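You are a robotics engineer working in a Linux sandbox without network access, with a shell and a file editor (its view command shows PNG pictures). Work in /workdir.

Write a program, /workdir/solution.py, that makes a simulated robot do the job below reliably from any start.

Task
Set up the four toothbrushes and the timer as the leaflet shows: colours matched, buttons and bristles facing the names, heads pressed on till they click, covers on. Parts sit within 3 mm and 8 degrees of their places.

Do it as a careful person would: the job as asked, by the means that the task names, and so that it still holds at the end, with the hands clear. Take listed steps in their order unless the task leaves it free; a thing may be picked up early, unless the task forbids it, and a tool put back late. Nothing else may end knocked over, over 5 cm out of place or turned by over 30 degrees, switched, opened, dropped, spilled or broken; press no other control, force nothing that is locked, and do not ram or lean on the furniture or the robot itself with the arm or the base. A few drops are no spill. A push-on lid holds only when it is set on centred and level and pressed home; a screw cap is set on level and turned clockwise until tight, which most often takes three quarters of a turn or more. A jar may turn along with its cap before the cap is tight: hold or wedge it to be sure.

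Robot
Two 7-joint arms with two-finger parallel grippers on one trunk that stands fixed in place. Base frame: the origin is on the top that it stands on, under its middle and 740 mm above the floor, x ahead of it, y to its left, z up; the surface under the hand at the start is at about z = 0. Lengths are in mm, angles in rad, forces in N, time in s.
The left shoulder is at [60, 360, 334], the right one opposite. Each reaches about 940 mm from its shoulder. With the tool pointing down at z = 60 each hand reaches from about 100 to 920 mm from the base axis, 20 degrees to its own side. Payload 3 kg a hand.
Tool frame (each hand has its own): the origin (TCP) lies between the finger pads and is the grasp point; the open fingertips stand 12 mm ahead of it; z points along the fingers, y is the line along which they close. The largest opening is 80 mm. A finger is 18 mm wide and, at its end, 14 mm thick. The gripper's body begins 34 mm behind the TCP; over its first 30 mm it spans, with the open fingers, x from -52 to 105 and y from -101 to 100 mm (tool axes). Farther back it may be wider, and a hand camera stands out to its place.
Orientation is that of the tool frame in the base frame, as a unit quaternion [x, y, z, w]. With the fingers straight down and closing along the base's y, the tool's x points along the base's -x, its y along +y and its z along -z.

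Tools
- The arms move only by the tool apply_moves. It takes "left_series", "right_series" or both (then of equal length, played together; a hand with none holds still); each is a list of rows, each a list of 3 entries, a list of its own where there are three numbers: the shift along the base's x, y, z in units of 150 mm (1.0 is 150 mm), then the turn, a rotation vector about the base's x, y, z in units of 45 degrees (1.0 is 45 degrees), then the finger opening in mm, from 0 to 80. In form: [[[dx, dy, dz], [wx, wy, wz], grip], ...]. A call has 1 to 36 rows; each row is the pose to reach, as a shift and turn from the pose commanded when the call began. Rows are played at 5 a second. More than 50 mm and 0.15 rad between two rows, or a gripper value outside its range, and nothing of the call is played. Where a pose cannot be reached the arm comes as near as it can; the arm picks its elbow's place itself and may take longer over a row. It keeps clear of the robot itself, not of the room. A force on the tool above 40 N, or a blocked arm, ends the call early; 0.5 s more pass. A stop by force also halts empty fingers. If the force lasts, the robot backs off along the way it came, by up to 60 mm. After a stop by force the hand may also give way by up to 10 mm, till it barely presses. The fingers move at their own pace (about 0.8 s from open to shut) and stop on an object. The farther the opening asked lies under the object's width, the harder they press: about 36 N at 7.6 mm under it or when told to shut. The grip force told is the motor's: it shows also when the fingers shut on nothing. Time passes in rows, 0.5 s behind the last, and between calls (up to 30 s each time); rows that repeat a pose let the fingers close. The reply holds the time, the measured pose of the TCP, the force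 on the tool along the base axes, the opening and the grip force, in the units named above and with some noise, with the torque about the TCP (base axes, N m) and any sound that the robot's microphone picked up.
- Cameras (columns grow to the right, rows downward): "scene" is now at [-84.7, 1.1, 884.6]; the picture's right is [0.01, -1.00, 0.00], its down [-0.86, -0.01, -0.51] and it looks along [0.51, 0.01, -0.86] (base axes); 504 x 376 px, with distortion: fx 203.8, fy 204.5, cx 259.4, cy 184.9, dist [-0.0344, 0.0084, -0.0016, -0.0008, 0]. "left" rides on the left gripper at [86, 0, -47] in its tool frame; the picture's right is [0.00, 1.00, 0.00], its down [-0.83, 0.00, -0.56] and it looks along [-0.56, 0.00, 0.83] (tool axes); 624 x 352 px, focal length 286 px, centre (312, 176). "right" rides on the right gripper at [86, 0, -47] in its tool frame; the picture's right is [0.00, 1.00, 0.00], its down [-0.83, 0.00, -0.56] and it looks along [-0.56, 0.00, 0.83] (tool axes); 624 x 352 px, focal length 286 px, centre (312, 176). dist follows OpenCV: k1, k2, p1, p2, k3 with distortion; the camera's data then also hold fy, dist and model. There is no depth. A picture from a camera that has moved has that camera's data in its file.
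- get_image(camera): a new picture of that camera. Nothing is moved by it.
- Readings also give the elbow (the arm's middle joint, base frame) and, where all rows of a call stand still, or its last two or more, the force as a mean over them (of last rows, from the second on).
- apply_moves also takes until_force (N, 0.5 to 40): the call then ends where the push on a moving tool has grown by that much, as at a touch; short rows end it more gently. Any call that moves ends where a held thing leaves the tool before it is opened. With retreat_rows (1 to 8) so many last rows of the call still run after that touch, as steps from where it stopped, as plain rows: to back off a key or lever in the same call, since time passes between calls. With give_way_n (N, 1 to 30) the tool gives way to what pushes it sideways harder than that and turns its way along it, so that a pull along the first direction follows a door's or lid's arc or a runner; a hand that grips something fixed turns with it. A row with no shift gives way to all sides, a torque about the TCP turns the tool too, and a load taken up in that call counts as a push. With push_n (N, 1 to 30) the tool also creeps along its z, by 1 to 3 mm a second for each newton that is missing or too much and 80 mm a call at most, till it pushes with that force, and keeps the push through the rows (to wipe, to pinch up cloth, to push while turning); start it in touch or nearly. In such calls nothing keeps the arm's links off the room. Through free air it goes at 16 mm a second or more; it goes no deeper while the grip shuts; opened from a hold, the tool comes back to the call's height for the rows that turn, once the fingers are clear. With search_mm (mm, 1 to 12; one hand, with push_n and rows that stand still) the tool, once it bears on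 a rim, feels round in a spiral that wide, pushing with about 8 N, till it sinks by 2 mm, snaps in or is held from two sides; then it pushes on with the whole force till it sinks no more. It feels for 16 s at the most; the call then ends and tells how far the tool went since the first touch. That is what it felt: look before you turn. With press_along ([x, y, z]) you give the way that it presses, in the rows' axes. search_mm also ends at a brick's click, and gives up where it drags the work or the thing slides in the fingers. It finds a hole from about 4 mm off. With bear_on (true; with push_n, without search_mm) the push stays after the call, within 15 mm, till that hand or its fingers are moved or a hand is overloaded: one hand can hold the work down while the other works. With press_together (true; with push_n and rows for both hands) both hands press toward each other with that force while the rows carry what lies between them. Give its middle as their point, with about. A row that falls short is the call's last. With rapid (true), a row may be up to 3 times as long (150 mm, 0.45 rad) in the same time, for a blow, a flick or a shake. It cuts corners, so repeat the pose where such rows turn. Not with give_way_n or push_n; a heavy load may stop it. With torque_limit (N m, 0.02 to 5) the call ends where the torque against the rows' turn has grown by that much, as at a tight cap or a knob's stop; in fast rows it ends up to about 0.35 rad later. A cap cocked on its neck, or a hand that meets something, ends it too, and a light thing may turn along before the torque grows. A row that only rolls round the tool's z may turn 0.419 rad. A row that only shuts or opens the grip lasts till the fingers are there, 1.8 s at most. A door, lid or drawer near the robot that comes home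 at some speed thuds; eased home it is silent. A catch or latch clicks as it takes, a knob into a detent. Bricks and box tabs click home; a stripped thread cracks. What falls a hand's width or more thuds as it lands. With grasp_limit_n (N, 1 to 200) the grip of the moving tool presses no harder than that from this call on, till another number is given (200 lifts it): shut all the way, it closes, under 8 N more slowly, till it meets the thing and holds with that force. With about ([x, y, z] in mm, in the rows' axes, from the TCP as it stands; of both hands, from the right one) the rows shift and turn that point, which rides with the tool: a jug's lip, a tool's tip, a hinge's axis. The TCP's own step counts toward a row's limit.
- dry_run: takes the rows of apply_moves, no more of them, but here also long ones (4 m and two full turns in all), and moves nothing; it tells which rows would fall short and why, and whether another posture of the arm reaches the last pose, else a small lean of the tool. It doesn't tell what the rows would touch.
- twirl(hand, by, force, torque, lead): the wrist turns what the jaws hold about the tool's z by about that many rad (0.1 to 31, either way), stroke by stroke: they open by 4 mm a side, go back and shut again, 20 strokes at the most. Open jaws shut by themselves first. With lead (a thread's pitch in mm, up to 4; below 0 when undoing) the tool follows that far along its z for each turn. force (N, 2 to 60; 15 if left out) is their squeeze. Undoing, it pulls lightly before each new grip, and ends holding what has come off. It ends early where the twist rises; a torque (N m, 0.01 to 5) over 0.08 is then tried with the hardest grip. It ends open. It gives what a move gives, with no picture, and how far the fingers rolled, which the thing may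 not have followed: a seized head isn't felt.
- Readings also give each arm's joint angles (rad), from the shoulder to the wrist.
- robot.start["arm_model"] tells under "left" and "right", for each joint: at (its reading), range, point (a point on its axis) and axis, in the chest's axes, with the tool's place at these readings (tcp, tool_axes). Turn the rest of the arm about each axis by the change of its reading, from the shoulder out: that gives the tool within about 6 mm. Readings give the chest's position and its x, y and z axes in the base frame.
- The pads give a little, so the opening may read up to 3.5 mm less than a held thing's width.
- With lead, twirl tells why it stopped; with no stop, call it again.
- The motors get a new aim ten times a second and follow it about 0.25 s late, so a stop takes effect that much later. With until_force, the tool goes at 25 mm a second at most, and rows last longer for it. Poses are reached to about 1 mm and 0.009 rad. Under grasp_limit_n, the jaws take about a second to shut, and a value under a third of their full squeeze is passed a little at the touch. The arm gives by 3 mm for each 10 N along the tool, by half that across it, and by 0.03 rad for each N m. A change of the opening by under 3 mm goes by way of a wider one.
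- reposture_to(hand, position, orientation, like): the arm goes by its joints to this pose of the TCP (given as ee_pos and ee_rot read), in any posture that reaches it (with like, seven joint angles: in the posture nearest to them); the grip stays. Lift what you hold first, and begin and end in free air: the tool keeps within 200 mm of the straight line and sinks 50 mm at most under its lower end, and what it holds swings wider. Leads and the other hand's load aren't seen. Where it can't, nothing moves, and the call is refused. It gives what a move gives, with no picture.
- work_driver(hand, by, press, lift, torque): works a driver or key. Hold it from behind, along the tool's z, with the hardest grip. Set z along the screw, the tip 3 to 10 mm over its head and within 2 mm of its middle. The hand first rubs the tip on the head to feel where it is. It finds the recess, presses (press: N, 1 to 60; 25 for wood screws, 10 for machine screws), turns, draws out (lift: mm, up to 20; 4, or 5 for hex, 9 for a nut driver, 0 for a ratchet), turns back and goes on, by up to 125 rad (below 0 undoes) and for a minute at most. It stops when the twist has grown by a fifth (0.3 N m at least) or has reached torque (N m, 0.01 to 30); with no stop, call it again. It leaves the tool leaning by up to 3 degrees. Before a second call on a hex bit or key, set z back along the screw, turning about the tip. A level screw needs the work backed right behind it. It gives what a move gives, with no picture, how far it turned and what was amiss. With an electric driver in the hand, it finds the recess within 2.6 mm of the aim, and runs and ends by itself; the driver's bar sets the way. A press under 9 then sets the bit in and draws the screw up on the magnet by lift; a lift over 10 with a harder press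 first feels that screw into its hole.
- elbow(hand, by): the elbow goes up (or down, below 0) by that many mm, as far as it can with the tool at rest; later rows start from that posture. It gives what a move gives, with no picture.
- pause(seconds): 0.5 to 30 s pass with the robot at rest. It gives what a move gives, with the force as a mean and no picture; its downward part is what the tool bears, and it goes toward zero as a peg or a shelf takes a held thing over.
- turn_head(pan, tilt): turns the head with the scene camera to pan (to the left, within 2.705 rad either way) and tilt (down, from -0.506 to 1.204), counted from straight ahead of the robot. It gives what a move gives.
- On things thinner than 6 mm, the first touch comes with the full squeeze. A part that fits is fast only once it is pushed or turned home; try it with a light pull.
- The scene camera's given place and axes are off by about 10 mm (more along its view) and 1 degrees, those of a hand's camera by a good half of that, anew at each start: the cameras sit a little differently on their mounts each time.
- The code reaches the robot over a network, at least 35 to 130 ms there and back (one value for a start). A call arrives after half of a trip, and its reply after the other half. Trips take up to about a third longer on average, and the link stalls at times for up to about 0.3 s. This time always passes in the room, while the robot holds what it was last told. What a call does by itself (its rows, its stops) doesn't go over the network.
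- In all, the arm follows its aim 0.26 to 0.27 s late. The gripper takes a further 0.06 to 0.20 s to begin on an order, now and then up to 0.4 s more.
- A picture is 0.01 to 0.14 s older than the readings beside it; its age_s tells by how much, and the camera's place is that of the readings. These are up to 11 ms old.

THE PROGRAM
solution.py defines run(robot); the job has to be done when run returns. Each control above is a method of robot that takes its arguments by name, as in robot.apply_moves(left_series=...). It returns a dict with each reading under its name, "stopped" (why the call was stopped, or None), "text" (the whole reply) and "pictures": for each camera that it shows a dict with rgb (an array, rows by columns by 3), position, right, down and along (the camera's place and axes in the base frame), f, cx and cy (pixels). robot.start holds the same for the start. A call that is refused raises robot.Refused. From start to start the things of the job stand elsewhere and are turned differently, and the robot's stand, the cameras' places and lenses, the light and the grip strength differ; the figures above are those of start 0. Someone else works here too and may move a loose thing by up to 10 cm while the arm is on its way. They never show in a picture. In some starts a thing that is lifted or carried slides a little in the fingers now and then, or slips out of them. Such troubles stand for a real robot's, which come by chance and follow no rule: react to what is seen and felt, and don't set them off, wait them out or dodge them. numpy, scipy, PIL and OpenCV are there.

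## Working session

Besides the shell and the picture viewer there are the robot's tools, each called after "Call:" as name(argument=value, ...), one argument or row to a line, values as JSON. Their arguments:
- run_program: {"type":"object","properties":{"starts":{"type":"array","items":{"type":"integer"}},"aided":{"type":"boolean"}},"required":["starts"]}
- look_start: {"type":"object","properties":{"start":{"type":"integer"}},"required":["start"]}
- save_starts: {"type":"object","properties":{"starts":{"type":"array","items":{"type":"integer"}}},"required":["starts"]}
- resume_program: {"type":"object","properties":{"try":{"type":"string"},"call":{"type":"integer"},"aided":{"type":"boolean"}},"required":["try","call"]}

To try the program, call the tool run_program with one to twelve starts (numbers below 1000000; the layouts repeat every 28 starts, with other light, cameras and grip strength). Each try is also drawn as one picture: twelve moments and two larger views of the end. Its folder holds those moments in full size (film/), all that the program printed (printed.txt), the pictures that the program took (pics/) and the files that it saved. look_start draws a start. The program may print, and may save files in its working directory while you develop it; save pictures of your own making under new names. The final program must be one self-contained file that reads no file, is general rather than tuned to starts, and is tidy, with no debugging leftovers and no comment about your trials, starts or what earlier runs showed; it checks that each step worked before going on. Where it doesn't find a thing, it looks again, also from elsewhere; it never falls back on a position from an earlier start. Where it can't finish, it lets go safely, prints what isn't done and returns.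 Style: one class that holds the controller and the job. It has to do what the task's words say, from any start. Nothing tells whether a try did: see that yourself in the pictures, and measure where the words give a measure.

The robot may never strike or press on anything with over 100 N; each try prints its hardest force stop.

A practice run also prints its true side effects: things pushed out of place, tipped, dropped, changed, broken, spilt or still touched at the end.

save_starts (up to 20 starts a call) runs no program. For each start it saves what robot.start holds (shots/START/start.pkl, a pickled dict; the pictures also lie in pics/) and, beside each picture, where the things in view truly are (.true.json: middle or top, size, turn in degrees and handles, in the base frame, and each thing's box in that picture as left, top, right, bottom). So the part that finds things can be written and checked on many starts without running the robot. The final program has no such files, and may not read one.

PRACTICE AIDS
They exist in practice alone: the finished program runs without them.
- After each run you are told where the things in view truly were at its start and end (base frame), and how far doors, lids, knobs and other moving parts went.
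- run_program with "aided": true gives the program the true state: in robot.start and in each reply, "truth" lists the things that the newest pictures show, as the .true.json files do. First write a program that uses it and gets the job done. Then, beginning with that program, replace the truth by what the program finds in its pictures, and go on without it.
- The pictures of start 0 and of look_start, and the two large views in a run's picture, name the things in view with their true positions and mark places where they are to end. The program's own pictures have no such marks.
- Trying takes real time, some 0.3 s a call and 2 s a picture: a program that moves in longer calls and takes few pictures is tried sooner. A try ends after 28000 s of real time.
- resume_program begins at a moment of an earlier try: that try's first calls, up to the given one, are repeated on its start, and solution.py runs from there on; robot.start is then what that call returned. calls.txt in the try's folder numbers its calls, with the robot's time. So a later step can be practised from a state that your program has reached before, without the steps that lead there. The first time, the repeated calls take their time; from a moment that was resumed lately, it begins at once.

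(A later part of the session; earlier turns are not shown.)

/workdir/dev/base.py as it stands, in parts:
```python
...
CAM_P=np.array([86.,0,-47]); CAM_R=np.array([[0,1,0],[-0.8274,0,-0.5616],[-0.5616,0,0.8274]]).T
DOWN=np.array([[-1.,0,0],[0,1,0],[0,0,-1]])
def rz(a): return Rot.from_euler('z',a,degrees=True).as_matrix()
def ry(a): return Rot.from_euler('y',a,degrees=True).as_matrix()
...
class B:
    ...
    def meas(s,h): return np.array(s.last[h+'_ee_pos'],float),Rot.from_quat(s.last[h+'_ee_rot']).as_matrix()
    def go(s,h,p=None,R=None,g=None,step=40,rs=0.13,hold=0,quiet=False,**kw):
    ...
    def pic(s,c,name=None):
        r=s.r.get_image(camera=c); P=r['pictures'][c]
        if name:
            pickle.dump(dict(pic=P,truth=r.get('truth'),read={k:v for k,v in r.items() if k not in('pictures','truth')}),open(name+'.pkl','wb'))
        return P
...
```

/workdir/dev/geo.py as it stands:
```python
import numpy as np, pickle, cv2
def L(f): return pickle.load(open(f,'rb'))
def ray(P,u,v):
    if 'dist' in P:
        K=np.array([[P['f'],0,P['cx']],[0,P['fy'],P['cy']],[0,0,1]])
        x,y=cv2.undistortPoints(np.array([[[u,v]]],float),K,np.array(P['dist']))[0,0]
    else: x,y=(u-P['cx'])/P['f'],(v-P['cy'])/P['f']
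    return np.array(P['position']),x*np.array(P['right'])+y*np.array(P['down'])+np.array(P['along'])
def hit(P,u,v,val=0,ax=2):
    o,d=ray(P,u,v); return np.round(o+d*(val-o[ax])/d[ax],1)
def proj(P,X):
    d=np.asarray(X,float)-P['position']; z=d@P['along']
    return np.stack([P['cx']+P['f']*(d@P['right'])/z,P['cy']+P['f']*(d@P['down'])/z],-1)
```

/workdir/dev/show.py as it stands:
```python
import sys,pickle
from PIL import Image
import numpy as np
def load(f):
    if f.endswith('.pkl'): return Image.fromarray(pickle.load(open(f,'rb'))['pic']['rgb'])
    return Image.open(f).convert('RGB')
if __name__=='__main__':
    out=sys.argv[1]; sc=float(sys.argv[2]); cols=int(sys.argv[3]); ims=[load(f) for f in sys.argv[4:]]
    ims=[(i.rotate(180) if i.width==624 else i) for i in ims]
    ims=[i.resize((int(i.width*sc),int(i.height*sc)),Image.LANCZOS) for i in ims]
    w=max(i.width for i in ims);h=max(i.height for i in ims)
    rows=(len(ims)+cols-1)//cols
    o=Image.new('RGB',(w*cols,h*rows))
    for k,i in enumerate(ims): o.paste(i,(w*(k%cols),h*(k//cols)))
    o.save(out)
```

View /tmp/head.png

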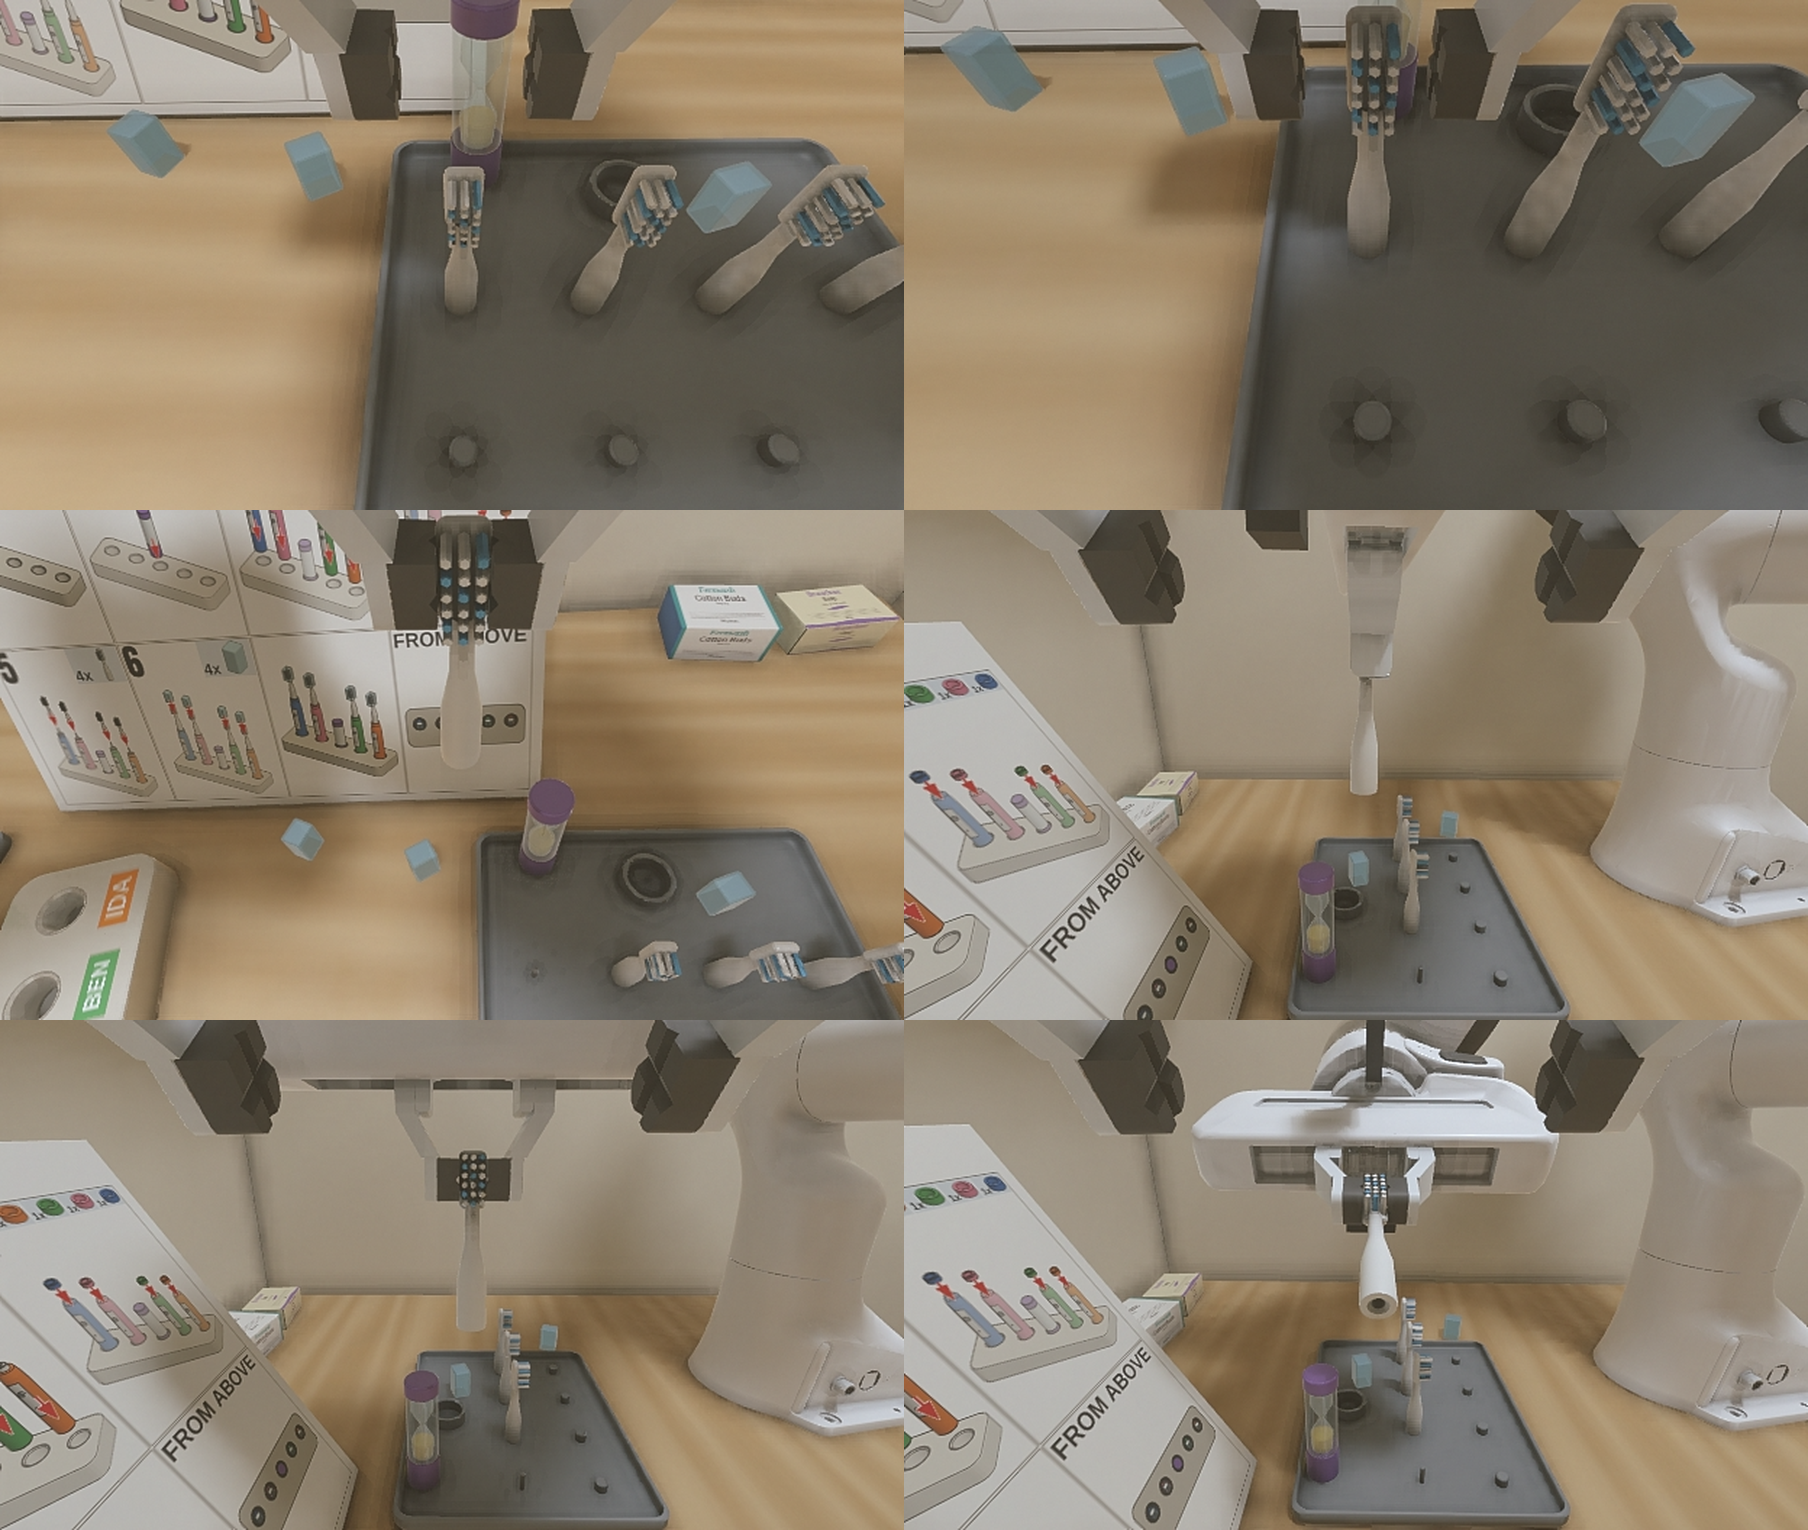

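View /tmp/timer.png

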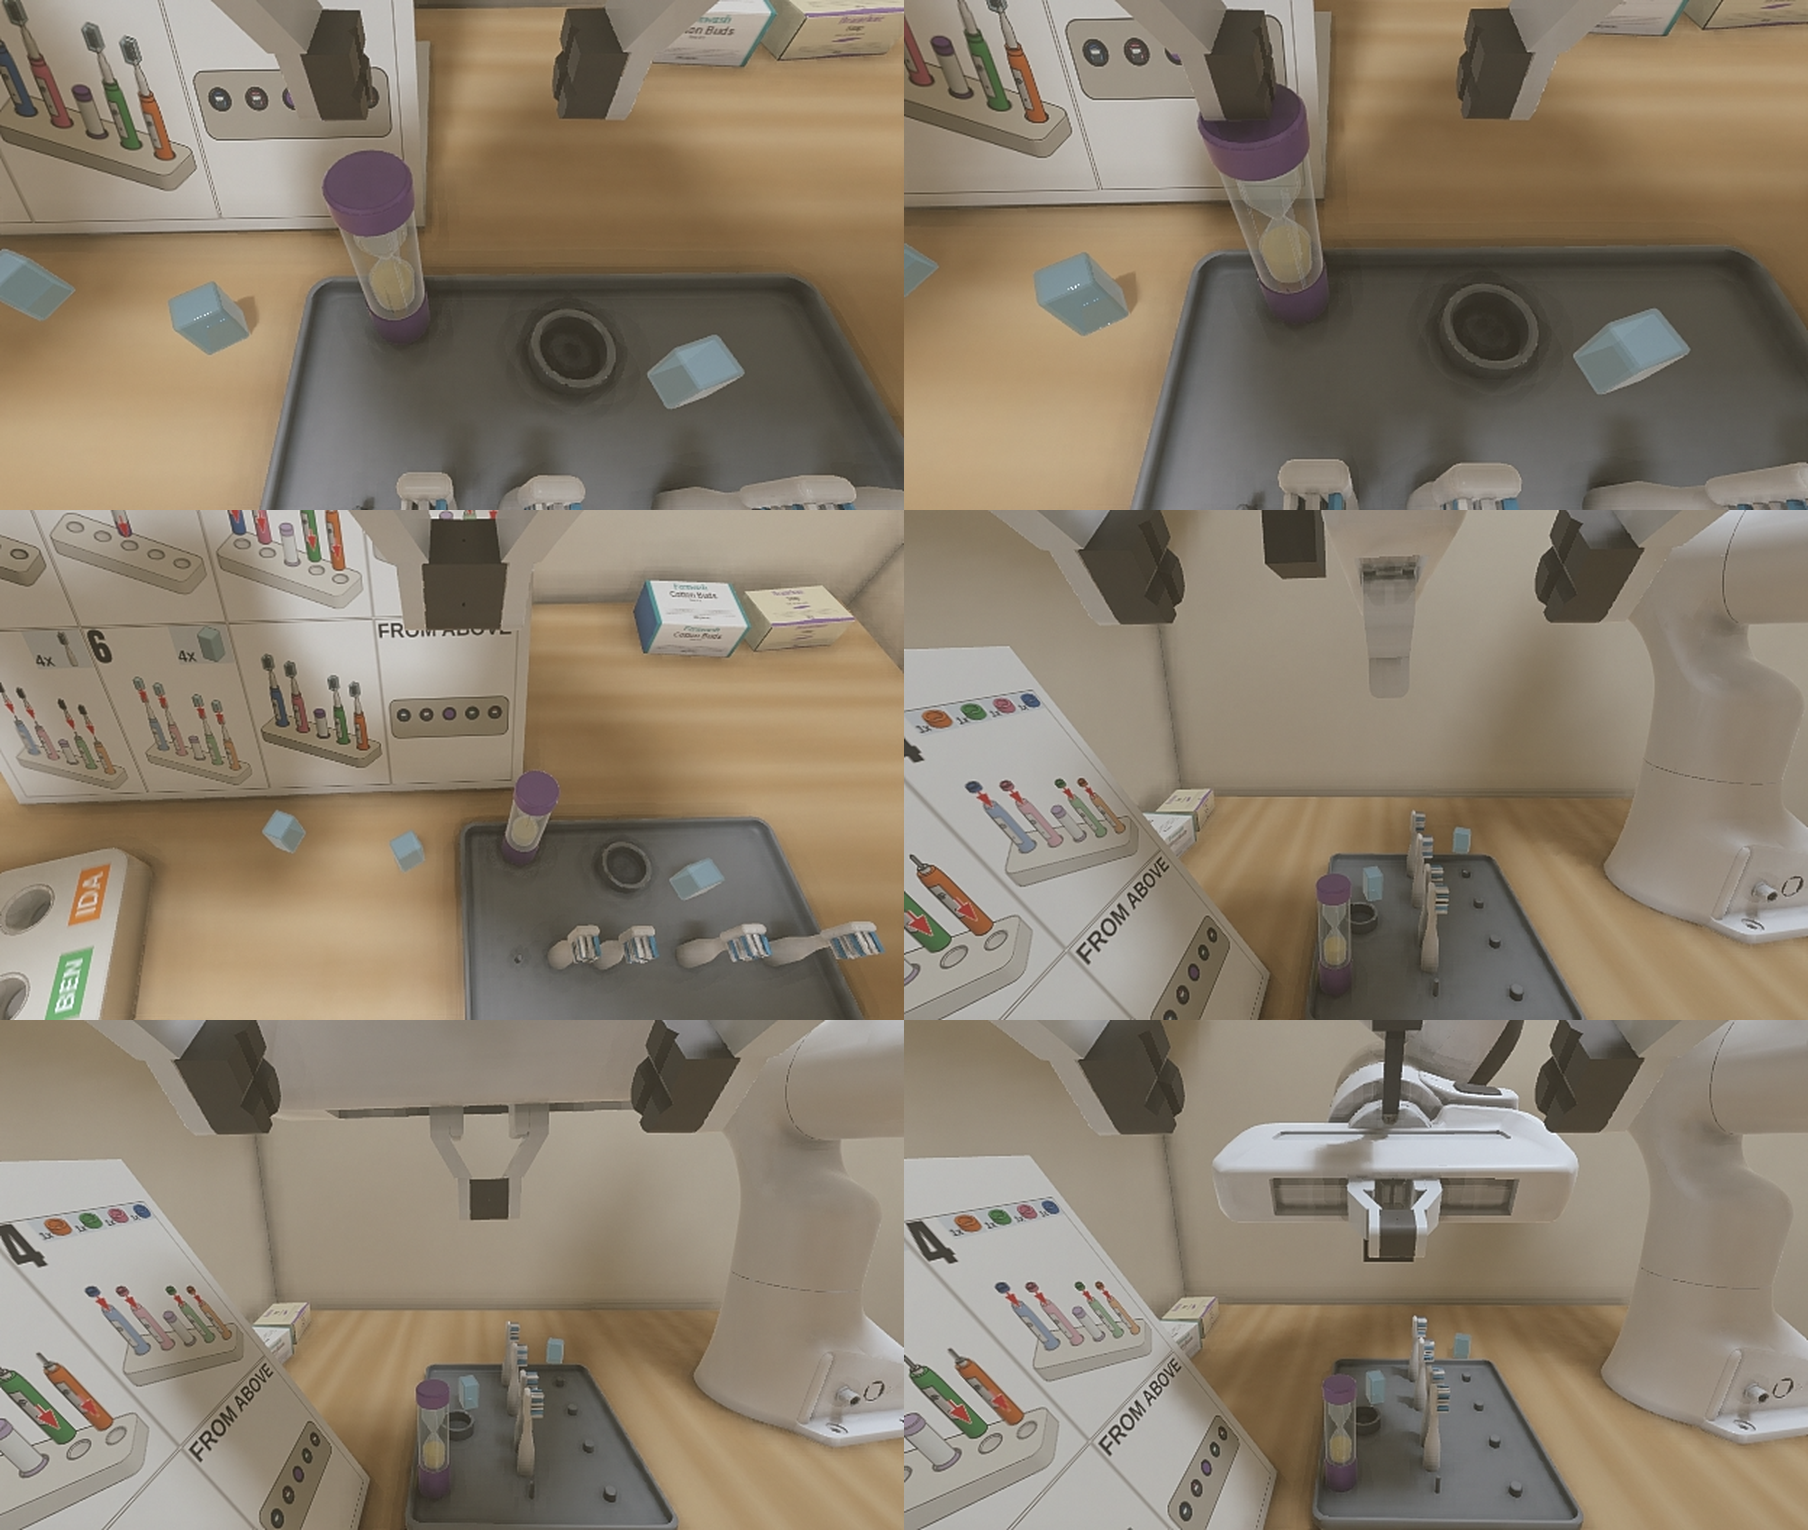

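View /tmp/cover.png

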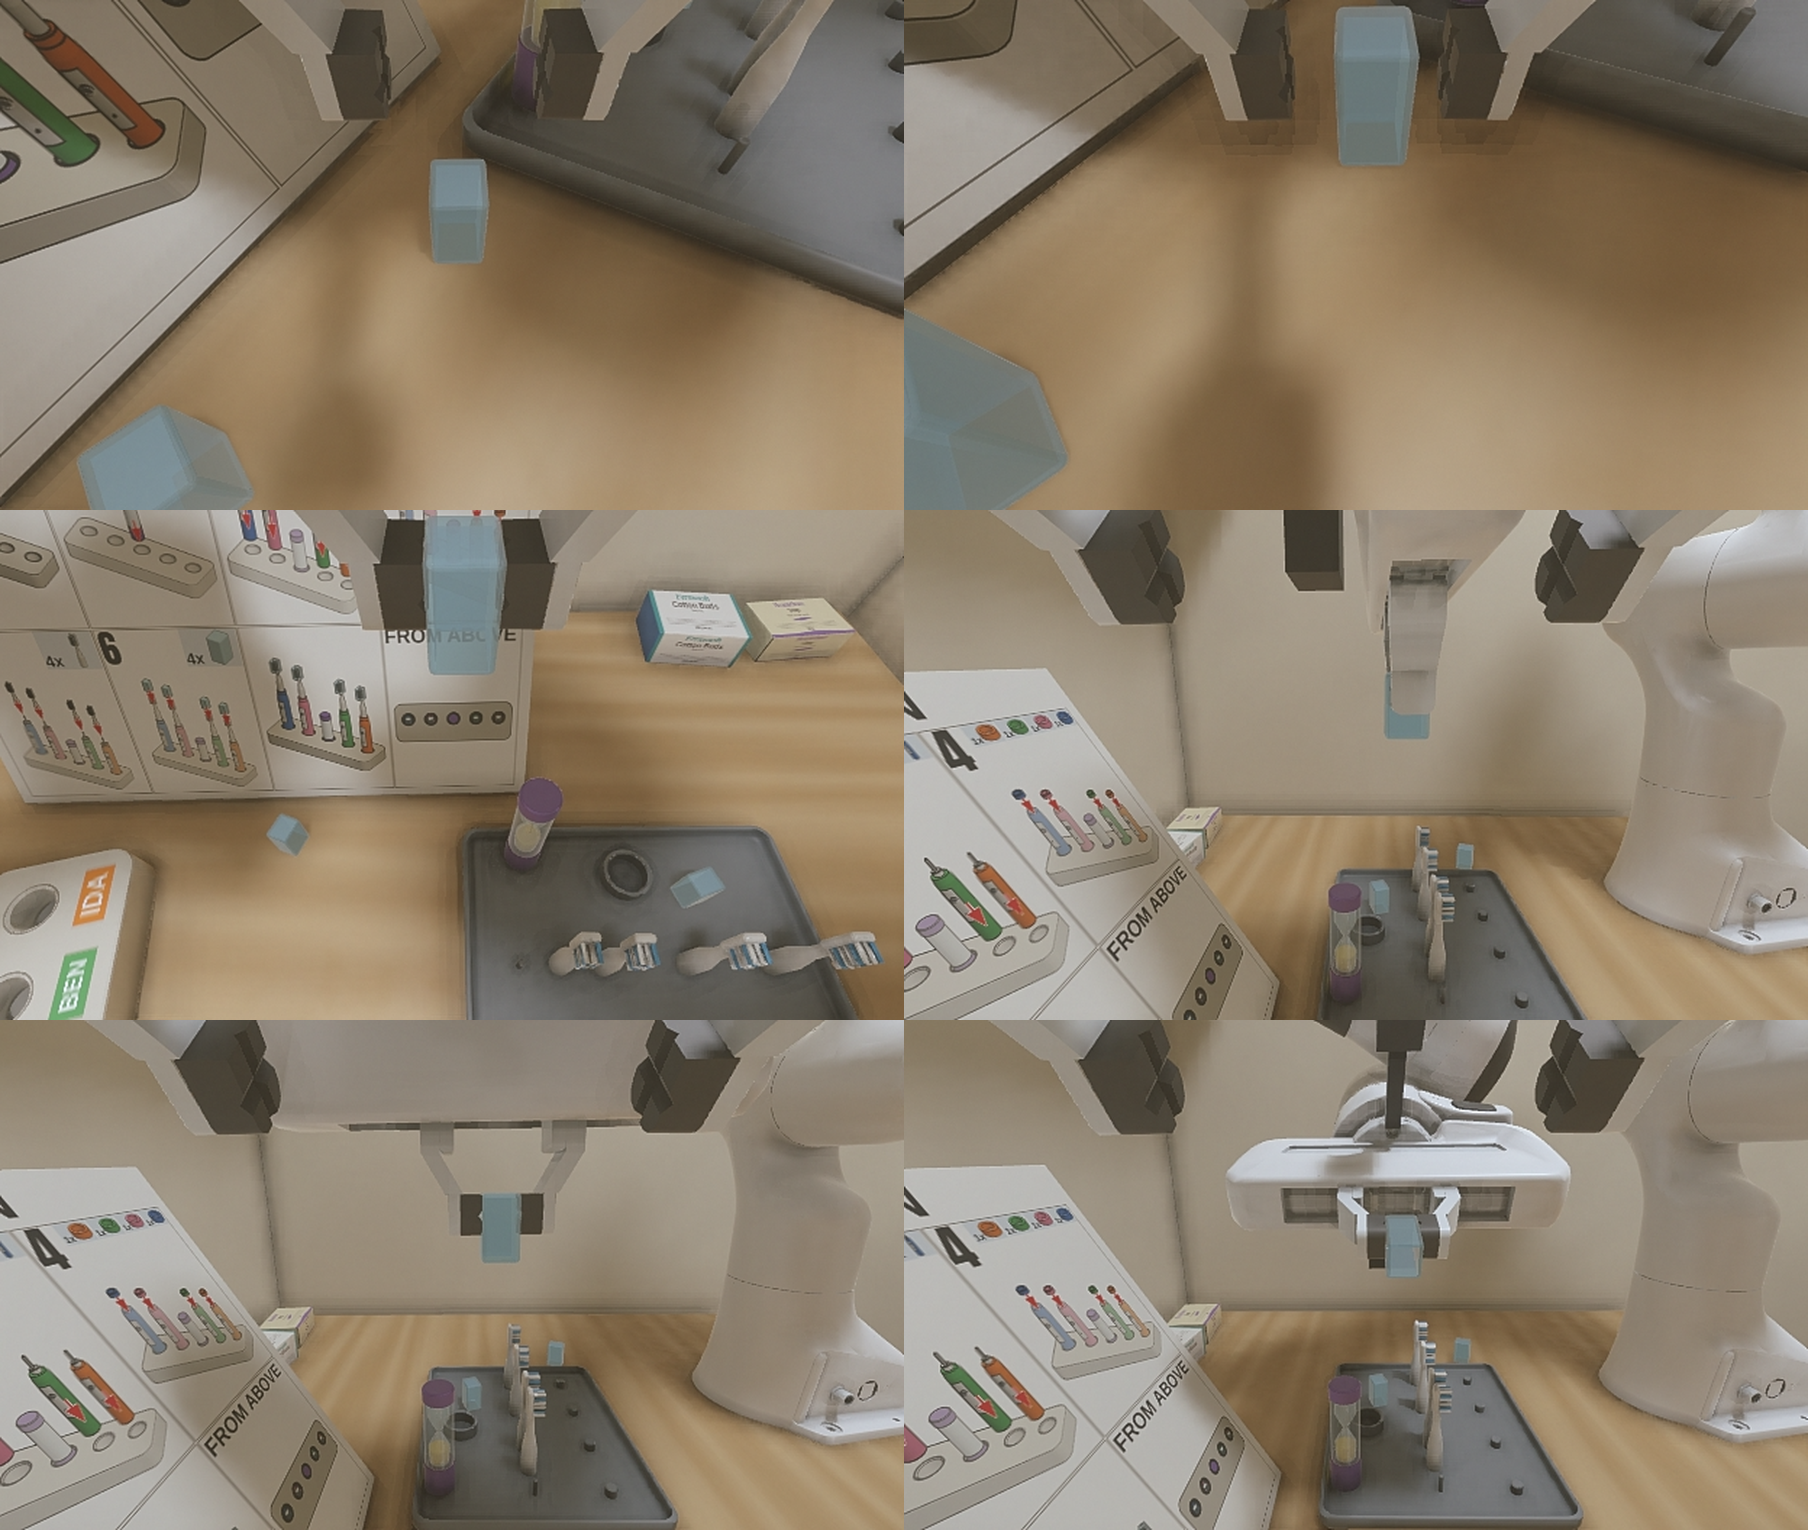

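```bash
cd /workdir; cat > dev/kin.py <<'EOF'
QLO=np.array([-2.862,-1.728,-2.862,0.105,-2.862,-0.576,-3.648]); QHI=np.array([2.862,1.728,2.862,3.037,2.862,3.124,2.077])
def rot(ax,a):
    a=np.asarray(a,float); c,s=np.cos(a),np.sin(a); R=np.zeros(a.shape+(3,3)); i,j=(ax+1)%3,(ax+2)%3
    R[...,ax,ax]=1; R[...,i,i]=c; R[...,j,j]=c; R[...,j,i]=s; R[...,i,j]=-s; return R
SH=np.array([60.,-360,334]); UP=np.array([82.5,0,316]); FO=np.array([-82.5,0,384]); HA=np.array([-88.,0,207])
MIR={'right':np.array([1.,1,1]),'left':np.array([1.,-1,1])}
def fk(h,q):
    q=np.asarray(q,float); Rs=[]; R=np.eye(3)
    for k in range(7): R=R@rot(2-k%2,q[...,k]); Rs.append(R)
    E=SH+Rs[2]@UP; W=E+Rs[3]@FO; P=W+Rs[5]@HA; m=MIR[h]
    return P*m,R*m*m[:,None],E*m,W*m
def ik(h,p,R,n=164):
    m=MIR[h]; p=np.asarray(p,float)*m; R=R*m*m[:,None]
    q7=np.linspace(QLO[6],QHI[6],n); R6=R@rot(2,-q7); d=p-R6@HA-SH
    a,b=np.linalg.norm(UP),np.linalg.norm(FO)
    c=((d*d).sum(-1)-a*a-b*b)/(2*a*b); ok=np.abs(c)<1
    q4=np.arccos(np.clip(c,-1,1))+np.arctan2(UP[0],UP[2])-np.arctan2(FO[0],FO[2])
    v4=rot(1,-q4)@UP+FO; v6=np.einsum('nji,nj->ni',R6,d)
    s5=-v6[:,1]/v4[:,0]; ok&=np.abs(s5)<1; q5=np.arcsin(np.clip(s5,-1,1))
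    q6=(np.arctan2(np.cos(q5)*v4[:,0],v4[:,2])-np.arctan2(v6[:,0],v6[:,2])+1.87)%(2*np.pi)-1.87
    R3=R6@rot(1,-q6)@rot(2,-q5)@rot(1,-q4)
    sg=np.where(R3[:,2,0]>0,-1,1)
    q2=sg*np.arccos(np.clip(R3[:,2,2],-1,1)); q1=np.arctan2(sg*R3[:,1,2],sg*R3[:,0,2]); q3=np.arctan2(sg*R3[:,2,1],-sg*R3[:,2,0])
    q=np.stack([q1,q2,q3,q4,q5,q6,q7],-1); ok&=((q>QLO)&(q<QHI)).all(-1)
    return q[ok]
EOF
cat > dev/e4.py <<'EOF'
def run(robot):
    b=B(robot)
    def rep(h,p,R,g=None):
        Q=ik(h,p,R); E=fk(h,Q)[2]
        q=Q[np.argmin(Q[:,2]**2*0.2+Q[:,4]**2*0.2+((660-E[:,2])/100))]
        q0=np.array(b.last[h+'_joint angles']); t0=b.last['t']
        try: b.last=robot.reposture_to(hand=h,position=list(map(float,p)),orientation=list(Rot.from_matrix(R).as_quat()),like=list(q))
        except robot.Refused as e: print('REFUSED',e); return
        b.p[h],b.R[h]=np.array(p,float),R; mp,mR=b.meas(h)
        print('rep dt %.1f maxdq %.2f'%(b.last['t']-t0,np.abs(q-q0).max()),'like',q.round(2),'got',np.round(np.array(b.last[h+'_joint angles'])-q,2),'err',(mp-p).round(1),b.last['stopped'],'fk',(fk(h,b.last[h+'_joint angles'])[0]-mp).round(1))
    rep('right',[450,-400,300],DOWN)
    k=0
    C=np.array([284,88,30.])
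    def look(h,T,dist,R,name):
        pos=T-R@CAM_R[:,2]*dist; rep(h,pos-R@CAM_P,R); b.last=robot.pause(seconds=0.5); b.pic(h,name); 
    for yaw,t,dist in [(0,15,260),(-80,0,260),(-170,0,260),(90,0,260),(-80,25,200),(13,25,170),(-80,-20,270)]:
        look('left',C,dist,rz(yaw)@ry(t)@DOWN,'stand%d'%k); k+=1
    print(b.last['text'])
    k=0
    for yaw,t,dist in [(0,0,170),(45,0,170),(90,0,170),(70,-25,170)]:
        look('left',np.array([407,266,110.]),dist,rz(yaw)@ry(t)@DOWN,'handle%d'%k); k+=1
    b.go('left',b.p['left']+[0,0,80])
    rep('left',[450,400,300],DOWN)
    k=0
    for yaw,t,dist in [(0,15,260),(80,0,260),(170,0,260),(-70,0,260)]:
        look('right',C,dist,rz(yaw)@ry(t)@DOWN,'rstand%d'%k); k+=1
    rep('right',[300,50,200],DOWN)
    T=np.array([303,47,180.]); b.go('right',T,hold=2)
    for i in range(4):
        mp,_=b.meas('right'); b.go('right',b.p['right']+(T-mp),hold=2,quiet=True); print('fine',(b.meas('right')[0]-T).round(1),b.last['t'])
    for i in range(8):
        b.go('right',b.p['right']+[0.5,0,0],hold=1,quiet=True); print('creep',(b.meas('right')[0]-T).round(1),b.last['t'])
    for i in range(6):
        b.go('right',b.p['right']+[0,0,-5],hold=1,quiet=True); print('down',(b.meas('right')[0]-T).round(1),b.last['t'])
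EOF
cat dev/base.py dev/kin.py dev/e4.py > solution.py
```

```text
(no output)
```

Call:
run_program(
  starts=[0],
  aided=true,
)

```text
start 0: the program crashed; ended at 27 s after 19 calls; force stops 0; side effects: none; picture: runs/007_start0/film.png
truly, at the start (base frame, mm): stone toothbrush stand middle [284.0, 88.0, 15.0], turned 13.0 degrees; blue toothbrush handle middle [407.0, 321.0, 78.0], turned -89.0 degrees; bristle cover middle [431.0, -126.0, 15.0], turned -151.0 degrees; pink toothbrush handle middle [405.0, 433.0, 78.0], turned -89.0 degrees; bristle cover middle [404.0, -329.0, 19.0], turned 18.0 degrees; green toothbrush handle middle [407.0, 266.0, 78.0], turned -89.0 degrees; bristle cover middle [449.0, -31.0, 15.0], turned 69.0 degrees; orange toothbrush handle middle [406.0, 377.0, 78.0], turned -89.0 degrees; bristle cover middle [286.0, -434.0, 15.0], turned 68.0 degrees; sand timer middle [435.0, -210.0, 51.0], turned -92.0 degrees; brush head middle [355.0, -201.0, 44.0], turned -90.0 degrees; brush head middle [355.0, -257.0, 44.0], turned -90.0 degrees; brush head middle [355.0, -313.0, 44.0], turned -90.0 degrees; brush head middle [355.0, -369.0, 44.0], turned -90.0 degrees; toothbrush leaflet middle [583.0, -7.0, 133.0], turned -89.0 degrees; handle tray middle [361.0, 349.0, 10.0], turned -89.0 degrees
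truly, at the end (base frame, mm): stone toothbrush stand middle [284.0, 88.0, 15.0], turned 13.0 degrees; blue toothbrush handle middle [407.0, 321.0, 78.0], turned -89.0 degrees; bristle cover middle [431.0, -126.0, 15.0], turned -151.0 degrees; pink toothbrush handle middle [405.0, 433.0, 78.0], turned -89.0 degrees; pink marker ring middle [317.0, 264.0, 14.0], turned -89.0 degrees; bristle cover middle [404.0, -329.0, 19.0], turned 18.0 degrees; green toothbrush handle middle [407.0, 266.0, 78.0], turned -89.0 degrees; bristle cover middle [449.0, -31.0, 15.0], turned 69.0 degrees; orange toothbrush handle middle [406.0, 377.0, 78.0], turned -89.0 degrees; orange marker ring middle [317.0, 320.0, 14.0], turned -89.0 degrees; bristle cover middle [286.0, -434.0, 15.0], turned 68.0 degrees; sand timer middle [435.0, -210.0, 51.0], turned -92.0 degrees; brush head middle [355.0, -201.0, 44.0], turned -90.0 degrees; brush head middle [355.0, -257.0, 44.0], turned -90.0 degrees; brush head middle [355.0, -313.0, 44.0], turned -90.0 degrees; brush head middle [355.0, -369.0, 44.0], turned -90.0 degrees
rep dt 2.2 maxdq 0.87 like [-0.1  -0.44 -0.    2.61 -0.    0.97 -0.1 ] got [ 0.01  0.   -0.01  0.   -0.01 -0.    0.  ] err [-0.3 -0.3 -0.4] None fk [ 0.1  0.5 -0.4]
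rep dt 2.0 maxdq 0.79 like [ 0.85 -0.32 -0.02  2.75  0.24  0.91  0.67] got [-0.03 -0.    0.04 -0.    0.01 -0.   -0.  ] err [-0.2 -0.6  0.1] None fk [ 0.2 -0.1  0.2]
rep dt 2.6 maxdq 1.29 like [ 0.76 -0.56  0.03  3.    0.02  0.7  -0.63] got [-0.  0.  0. -0.  0. -0. -0.] err [-0.1 -0.2 -0.3] None fk [0.5 0.2 0.2]
rep dt 2.9 maxdq 1.58 like [ 0.79 -0.26 -0.04  2.75 -0.02  0.65 -2.21] got [ 0.01 -0.   -0.02  0.   -0.01 -0.    0.  ] err [-0.1  0.6 -0.1] None fk [-0.2 -0.2 -0. ]
rep dt 2.7 maxdq 1.41 like [ 1.41 -0.23 -0.46  2.7  -0.17  0.66 -3.61] got [-0.04  0.    0.05  0.    0.01 -0.   -0.01] err [-0.1  0.   0.1] None fk [-0.4 -0.1 -0.1]
rep dt 5.3 maxdq 3.35 like [ 1.28  0.04 -0.29  2.52 -0.19  1.   -0.28] got [-0.1 -0.   0.1  0.  -0.  -0.   0. ] err [0.2 0.5 0.1] None fk [-0.7 -0.2 -0.3]
rep dt 2.2 maxdq 0.81 like [0.37 0.05 0.32 2.64 0.47 0.79 0.53] got [ 0.19 -0.   -0.18  0.    0.01 -0.   -0.01] err [-0.1 -0.2  0.2] None fk [0.3 0.  0.2]
Traceback (most recent call last):
  File "solution.py", line 83, in run
    look('left',C,dist,rz(yaw)@ry(t)@DOWN,'stand%d'%k); k+=1
    ~~~~^^^^^^^^^^^^^^^^^^^^^^^^^^^^^^^^^^^^^^^^^^^^^^
  File "solution.py", line 81, in look
    pos=T-R@CAM_R[:,2]*dist; rep(h,pos-R@CAM_P,R); b.last=robot.pause(seconds=0.5); b.pic(h,name);
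                             ~~~^^^^^^^^^^^^^^^^^
  File "solution.py", line 71, in rep
    q=Q[np.argmin(Q[:,2]**2*0.2+Q[:,4]**2*0.2+((660-E[:,2])/100))]
        ~~~~~~~~~^^^^^^^^^^^^^^^^^^^^^^^^^^^^^^^^^^^^^^^^^^^^^^^^
ValueError: attempt to get argmin of an empty sequence
```

```bash
cd /workdir; python3 - <<'EOF'
s=open('dev/e4.py').read()
s=s.replace("Q=ik(h,p,R); E=fk(h,Q)[2]","Q=ik(h,p,R)\n        if not len(Q): print('no ik',p); return\n        E=fk(h,Q)[2]")
s=s.replace("(-80,-20,270)]","(-170,-15,270)]").replace("[(0,0,170),(45,0,170),(90,0,170),(70,-25,170)]","[(0,0,170),(45,0,170),(90,0,170),(110,-25,170),(0,10,150)]")
s=s.replace("print('rep dt","(lambda *a:0)('rep dt").replace("print(b.last['text'])","print(b.last['text'][:100])")
open('dev/e4.py','w').write(s)
EOF
cat dev/base.py dev/kin.py dev/e4.py > solution.py
```

```text
(no output)
```

Call:
run_program(
  starts=[0],
  aided=true,
)

```text
start 0: the program ran to its end; ended at 105 s after 71 calls; force stops 0; side effects: none; picture: runs/008_start0/film.png
truly, at the start (base frame, mm): stone toothbrush stand middle [284.0, 88.0, 15.0], turned 13.0 degrees; blue toothbrush handle middle [407.0, 321.0, 78.0], turned -89.0 degrees; bristle cover middle [431.0, -126.0, 15.0], turned -151.0 degrees; pink toothbrush handle middle [405.0, 433.0, 78.0], turned -89.0 degrees; bristle cover middle [404.0, -329.0, 19.0], turned 18.0 degrees; green toothbrush handle middle [407.0, 266.0, 78.0], turned -89.0 degrees; bristle cover middle [449.0, -31.0, 15.0], turned 69.0 degrees; orange toothbrush handle middle [406.0, 377.0, 78.0], turned -89.0 degrees; bristle cover middle [286.0, -434.0, 15.0], turned 68.0 degrees; sand timer middle [435.0, -210.0, 51.0], turned -92.0 degrees; brush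 head middle [355.0, -201.0, 44.0], turned -90.0 degrees; brush head middle [355.0, -257.0, 44.0], turned -90.0 degrees; brush head middle [355.0, -313.0, 44.0], turned -90.0 degrees; brush head middle [355.0, -369.0, 44.0], turned -90.0 degrees; toothbrush leaflet middle [583.0, -7.0, 133.0], turned -89.0 degrees; handle tray middle [361.0, 349.0, 10.0], turned -89.0 degrees
truly, at the end (base frame, mm): stone toothbrush stand middle [284.0, 88.0, 15.0], turned 13.0 degrees; blue toothbrush handle middle [407.0, 321.0, 78.0], turned -89.0 degrees; blue marker ring middle [316.0, 376.0, 14.0], turned -89.0 degrees; bristle cover middle [431.0, -126.0, 15.0], turned -151.0 degrees; pink toothbrush handle middle [405.0, 433.0, 78.0], turned -89.0 degrees; pink marker ring middle [317.0, 264.0, 14.0], turned -89.0 degrees; bristle cover middle [404.0, -329.0, 19.0], turned 18.0 degrees; green toothbrush handle middle [407.0, 266.0, 78.0], turned -89.0 degrees; green marker ring middle [315.0, 432.0, 14.0], turned -89.0 degrees; bristle cover middle [449.0, -31.0, 15.0], turned 69.0 degrees; orange toothbrush handle middle [406.0, 377.0, 78.0], turned -89.0 degrees; orange marker ring middle [317.0, 320.0, 14.0], turned -89.0 degrees; bristle cover middle [286.0, -434.0, 15.0], turned 68.0 degrees; sand timer middle [435.0, -210.0, 51.0], turned -92.0 degrees; brush head middle [355.0, -201.0, 44.0], turned -90.0 degrees; brush head middle [355.0, -257.0, 44.0], turned -90.0 degrees
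t: 32.6
left_ee_pos: [391.7, 106.8, 183.4]
left_ee_rot: [0.988, 0.087, -0.13, 0.012]
left_wrist_forc
left t 61.5 pos [420.1 264.8 265.9] err [-2.  -1.2  0.3] rot [ 0.23 -0.13 -0.02] F [0.9, 0.7, -0.5] T [0.0, 0.01, 0.0] open 79.8 0.0 q [0.342, -0.354, -0.098, 2.597, 0.005, 1.065, 0.25]
right t 86.6 pos [302.6  46.2 180.4] err [-0.4 -0.8  0.4] rot [-0.23  0.   -0.11] F [0.4, -0.3, -0.4] T [0.0, 0.03, -0.03] open 80.1 0.1 q [1.466, 0.031, -0.431, 2.478, 0.019, 0.639, 1.021]
fine [ 0.5  0.2 -0.7] 87.8
fine [-0.4  0.4 -0.7] 89.0
fine [0.5 0.  0.1] 90.2
fine [-0.5  0.1  0.3] 91.4
creep [0.6 0.2 1.2] 92.3
creep [0.6 0.2 1.1] 93.3
creep [1.7 0.3 1.2] 94.3
creep [1.7 0.3 1.2] 95.3
creep [1.7 0.3 1.2] 96.2
creep [2.6 0.2 0.9] 97.2
creep [3.5 0.  1. ] 98.2
creep [3.5 0.  1. ] 99.2
down [ 3.6  0.5 -3.9] 100.2
down [ 3.8  1.  -8.7] 101.1
down [  4.8   0.9 -14.3] 102.1
down [  4.6   0.9 -19.5] 103.1
down [  4.5   0.8 -23.9] 104.1
down [  4.7   0.5 -29.4] 105.0
```

```bash
cd /workdir; R=runs/008_start0; python3 dev/show.py /tmp/a.png 1 2 $R/stand{1,5}.pkl $R/handle{0,2,3,4}.pkl; python3 -c "
import sys,glob; sys.path.insert(0,'dev')
from geo import *
from scipy.spatial.transform import Rotation as Rot
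for f in sorted(glob.glob('$R/*stand*.pkl')):
    d=L(f); h='right' if 'rstand' in f else 'left'; P=d['pic']; R=Rot.from_quat(d['read'][h+'_ee_rot']).as_matrix(); p=np.array(d['read'][h+'_ee_pos'])
    print(h,(R.T@(P['position']-p)).round(1),(R.T@P['right']).round(3),(R.T@P['along']).round(3))
"
```

```text
Traceback (most recent call last):
  File "<string>", line 6, in <module>
    d=L(f); h='right' if 'rstand' in f else 'left'; P=d['pic']; R=Rot.from_quat(d['read'][h+'_ee_rot']).as_matrix(); p=np.array(d['read'][h+'_ee_pos'])
                                                                                ~~~~~~~~~^^^^^^^^^^^^^
KeyError: 'right_ee_rot'
```

View /tmp/a.png

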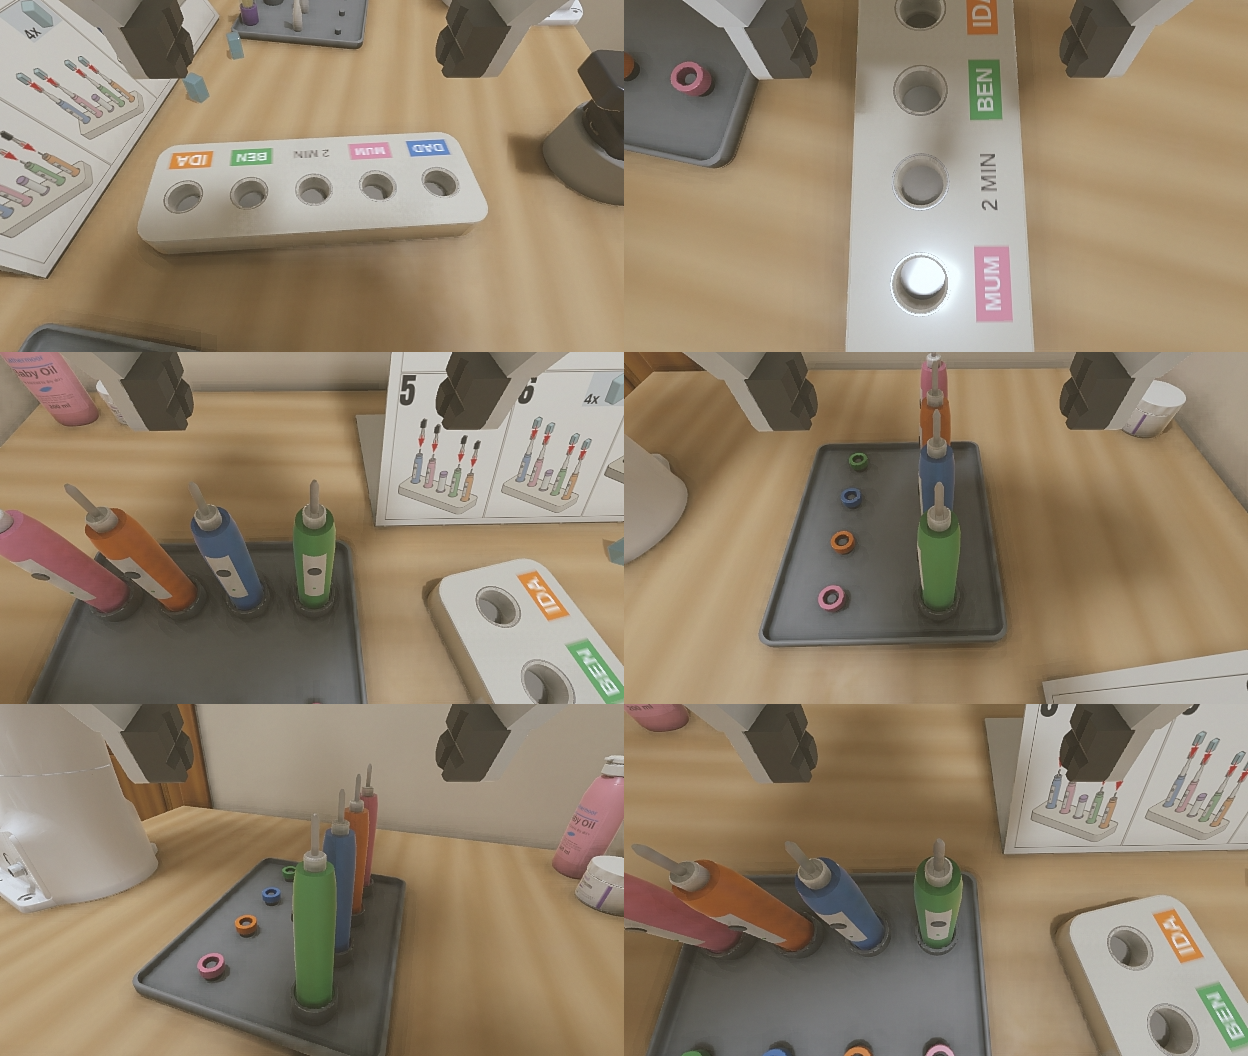

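```bash
cd /workdir; python3 -c "
import sys,glob; sys.path.insert(0,'dev')
from geo import *
from PIL import Image,ImageDraw
out=[]
for f in ['stand4','rstand0']:
    P=L('runs/008_start0/%s.pkl'%f)['pic']
    a=np.radians(13); u,v=np.meshgrid(np.arange(-160,160,.25),np.arange(60,-60,-.25))
    X=np.stack([284+u*np.cos(a)-v*np.sin(a),88+u*np.sin(a)+v*np.cos(a),30+0*u],-1)
    m=proj(P,X).astype('f4')-0.5
    im=Image.fromarray(cv2.remap(P['rgb'],m[...,0],m[...,1],cv2.INTER_CUBIC)); d=ImageDraw.Draw(im)
    for x in range(-160,160,20): d.line([(x+160)*4,0,(x+160)*4,480],fill=(255,0,0) if x==0 else (90,90,90))
    for y in range(-60,60,20): d.line([0,(60-y)*4,1280,(60-y)*4],fill=(255,0,0) if y==0 else (90,90,90))
    out.append(np.array(im))
Image.fromarray(np.vstack(out)).save('/tmp/a.png')
import pickle
from scipy.spatial.transform import Rotation as Rot
for s in range(4):
  d=pickle.load(open(f'shots/{s}/start.pkl','rb'))
  for h in ('left','right'):
    P=d['pictures'][h]; R=Rot.from_quat(d[h+'_ee_rot']).as_matrix(); p=np.array(d[h+'_ee_pos'])
    print(h,(R.T@(P['position']-p)).round(1),(R.T@P['right']).round(4),(R.T@P['along']).round(4))
"
```

```text
left [ 86.7   0.8 -46.4] [2.0e-04 1.0e+00 1.2e-03] [-0.5616 -0.0009  0.8274]
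right [ 85.2   0.6 -48. ] [-2.e-04  1.e+00  1.e-03] [-0.5616 -0.0009  0.8275]
left [ 84.8  -1.4 -46.1] [-2.8e-03  1.0e+00  8.0e-04] [-0.5612 -0.0022  0.8276]
right [ 86.3  -0.5 -48.3] [-2.9e-03  1.0e+00  7.0e-04] [-0.5612 -0.0023  0.8277]
left [ 85.   -1.4 -45.7] [-0.0011  1.      0.0011] [-0.5618 -0.0015  0.8272]
right [ 86.5  -0.2 -48.5] [-1.3e-03  1.0e+00  9.0e-04] [-0.562  -0.0014  0.8271]
left [ 86.6  -1.4 -46. ] [2.e-04 1.e+00 2.e-04] [-5.634e-01 -1.000e-04  8.262e-01]
right [ 86.3   0.  -48.4] [0.e+00 1.e+00 1.e-04] [-5.632e-01 -1.000e-04  8.263e-01]
```

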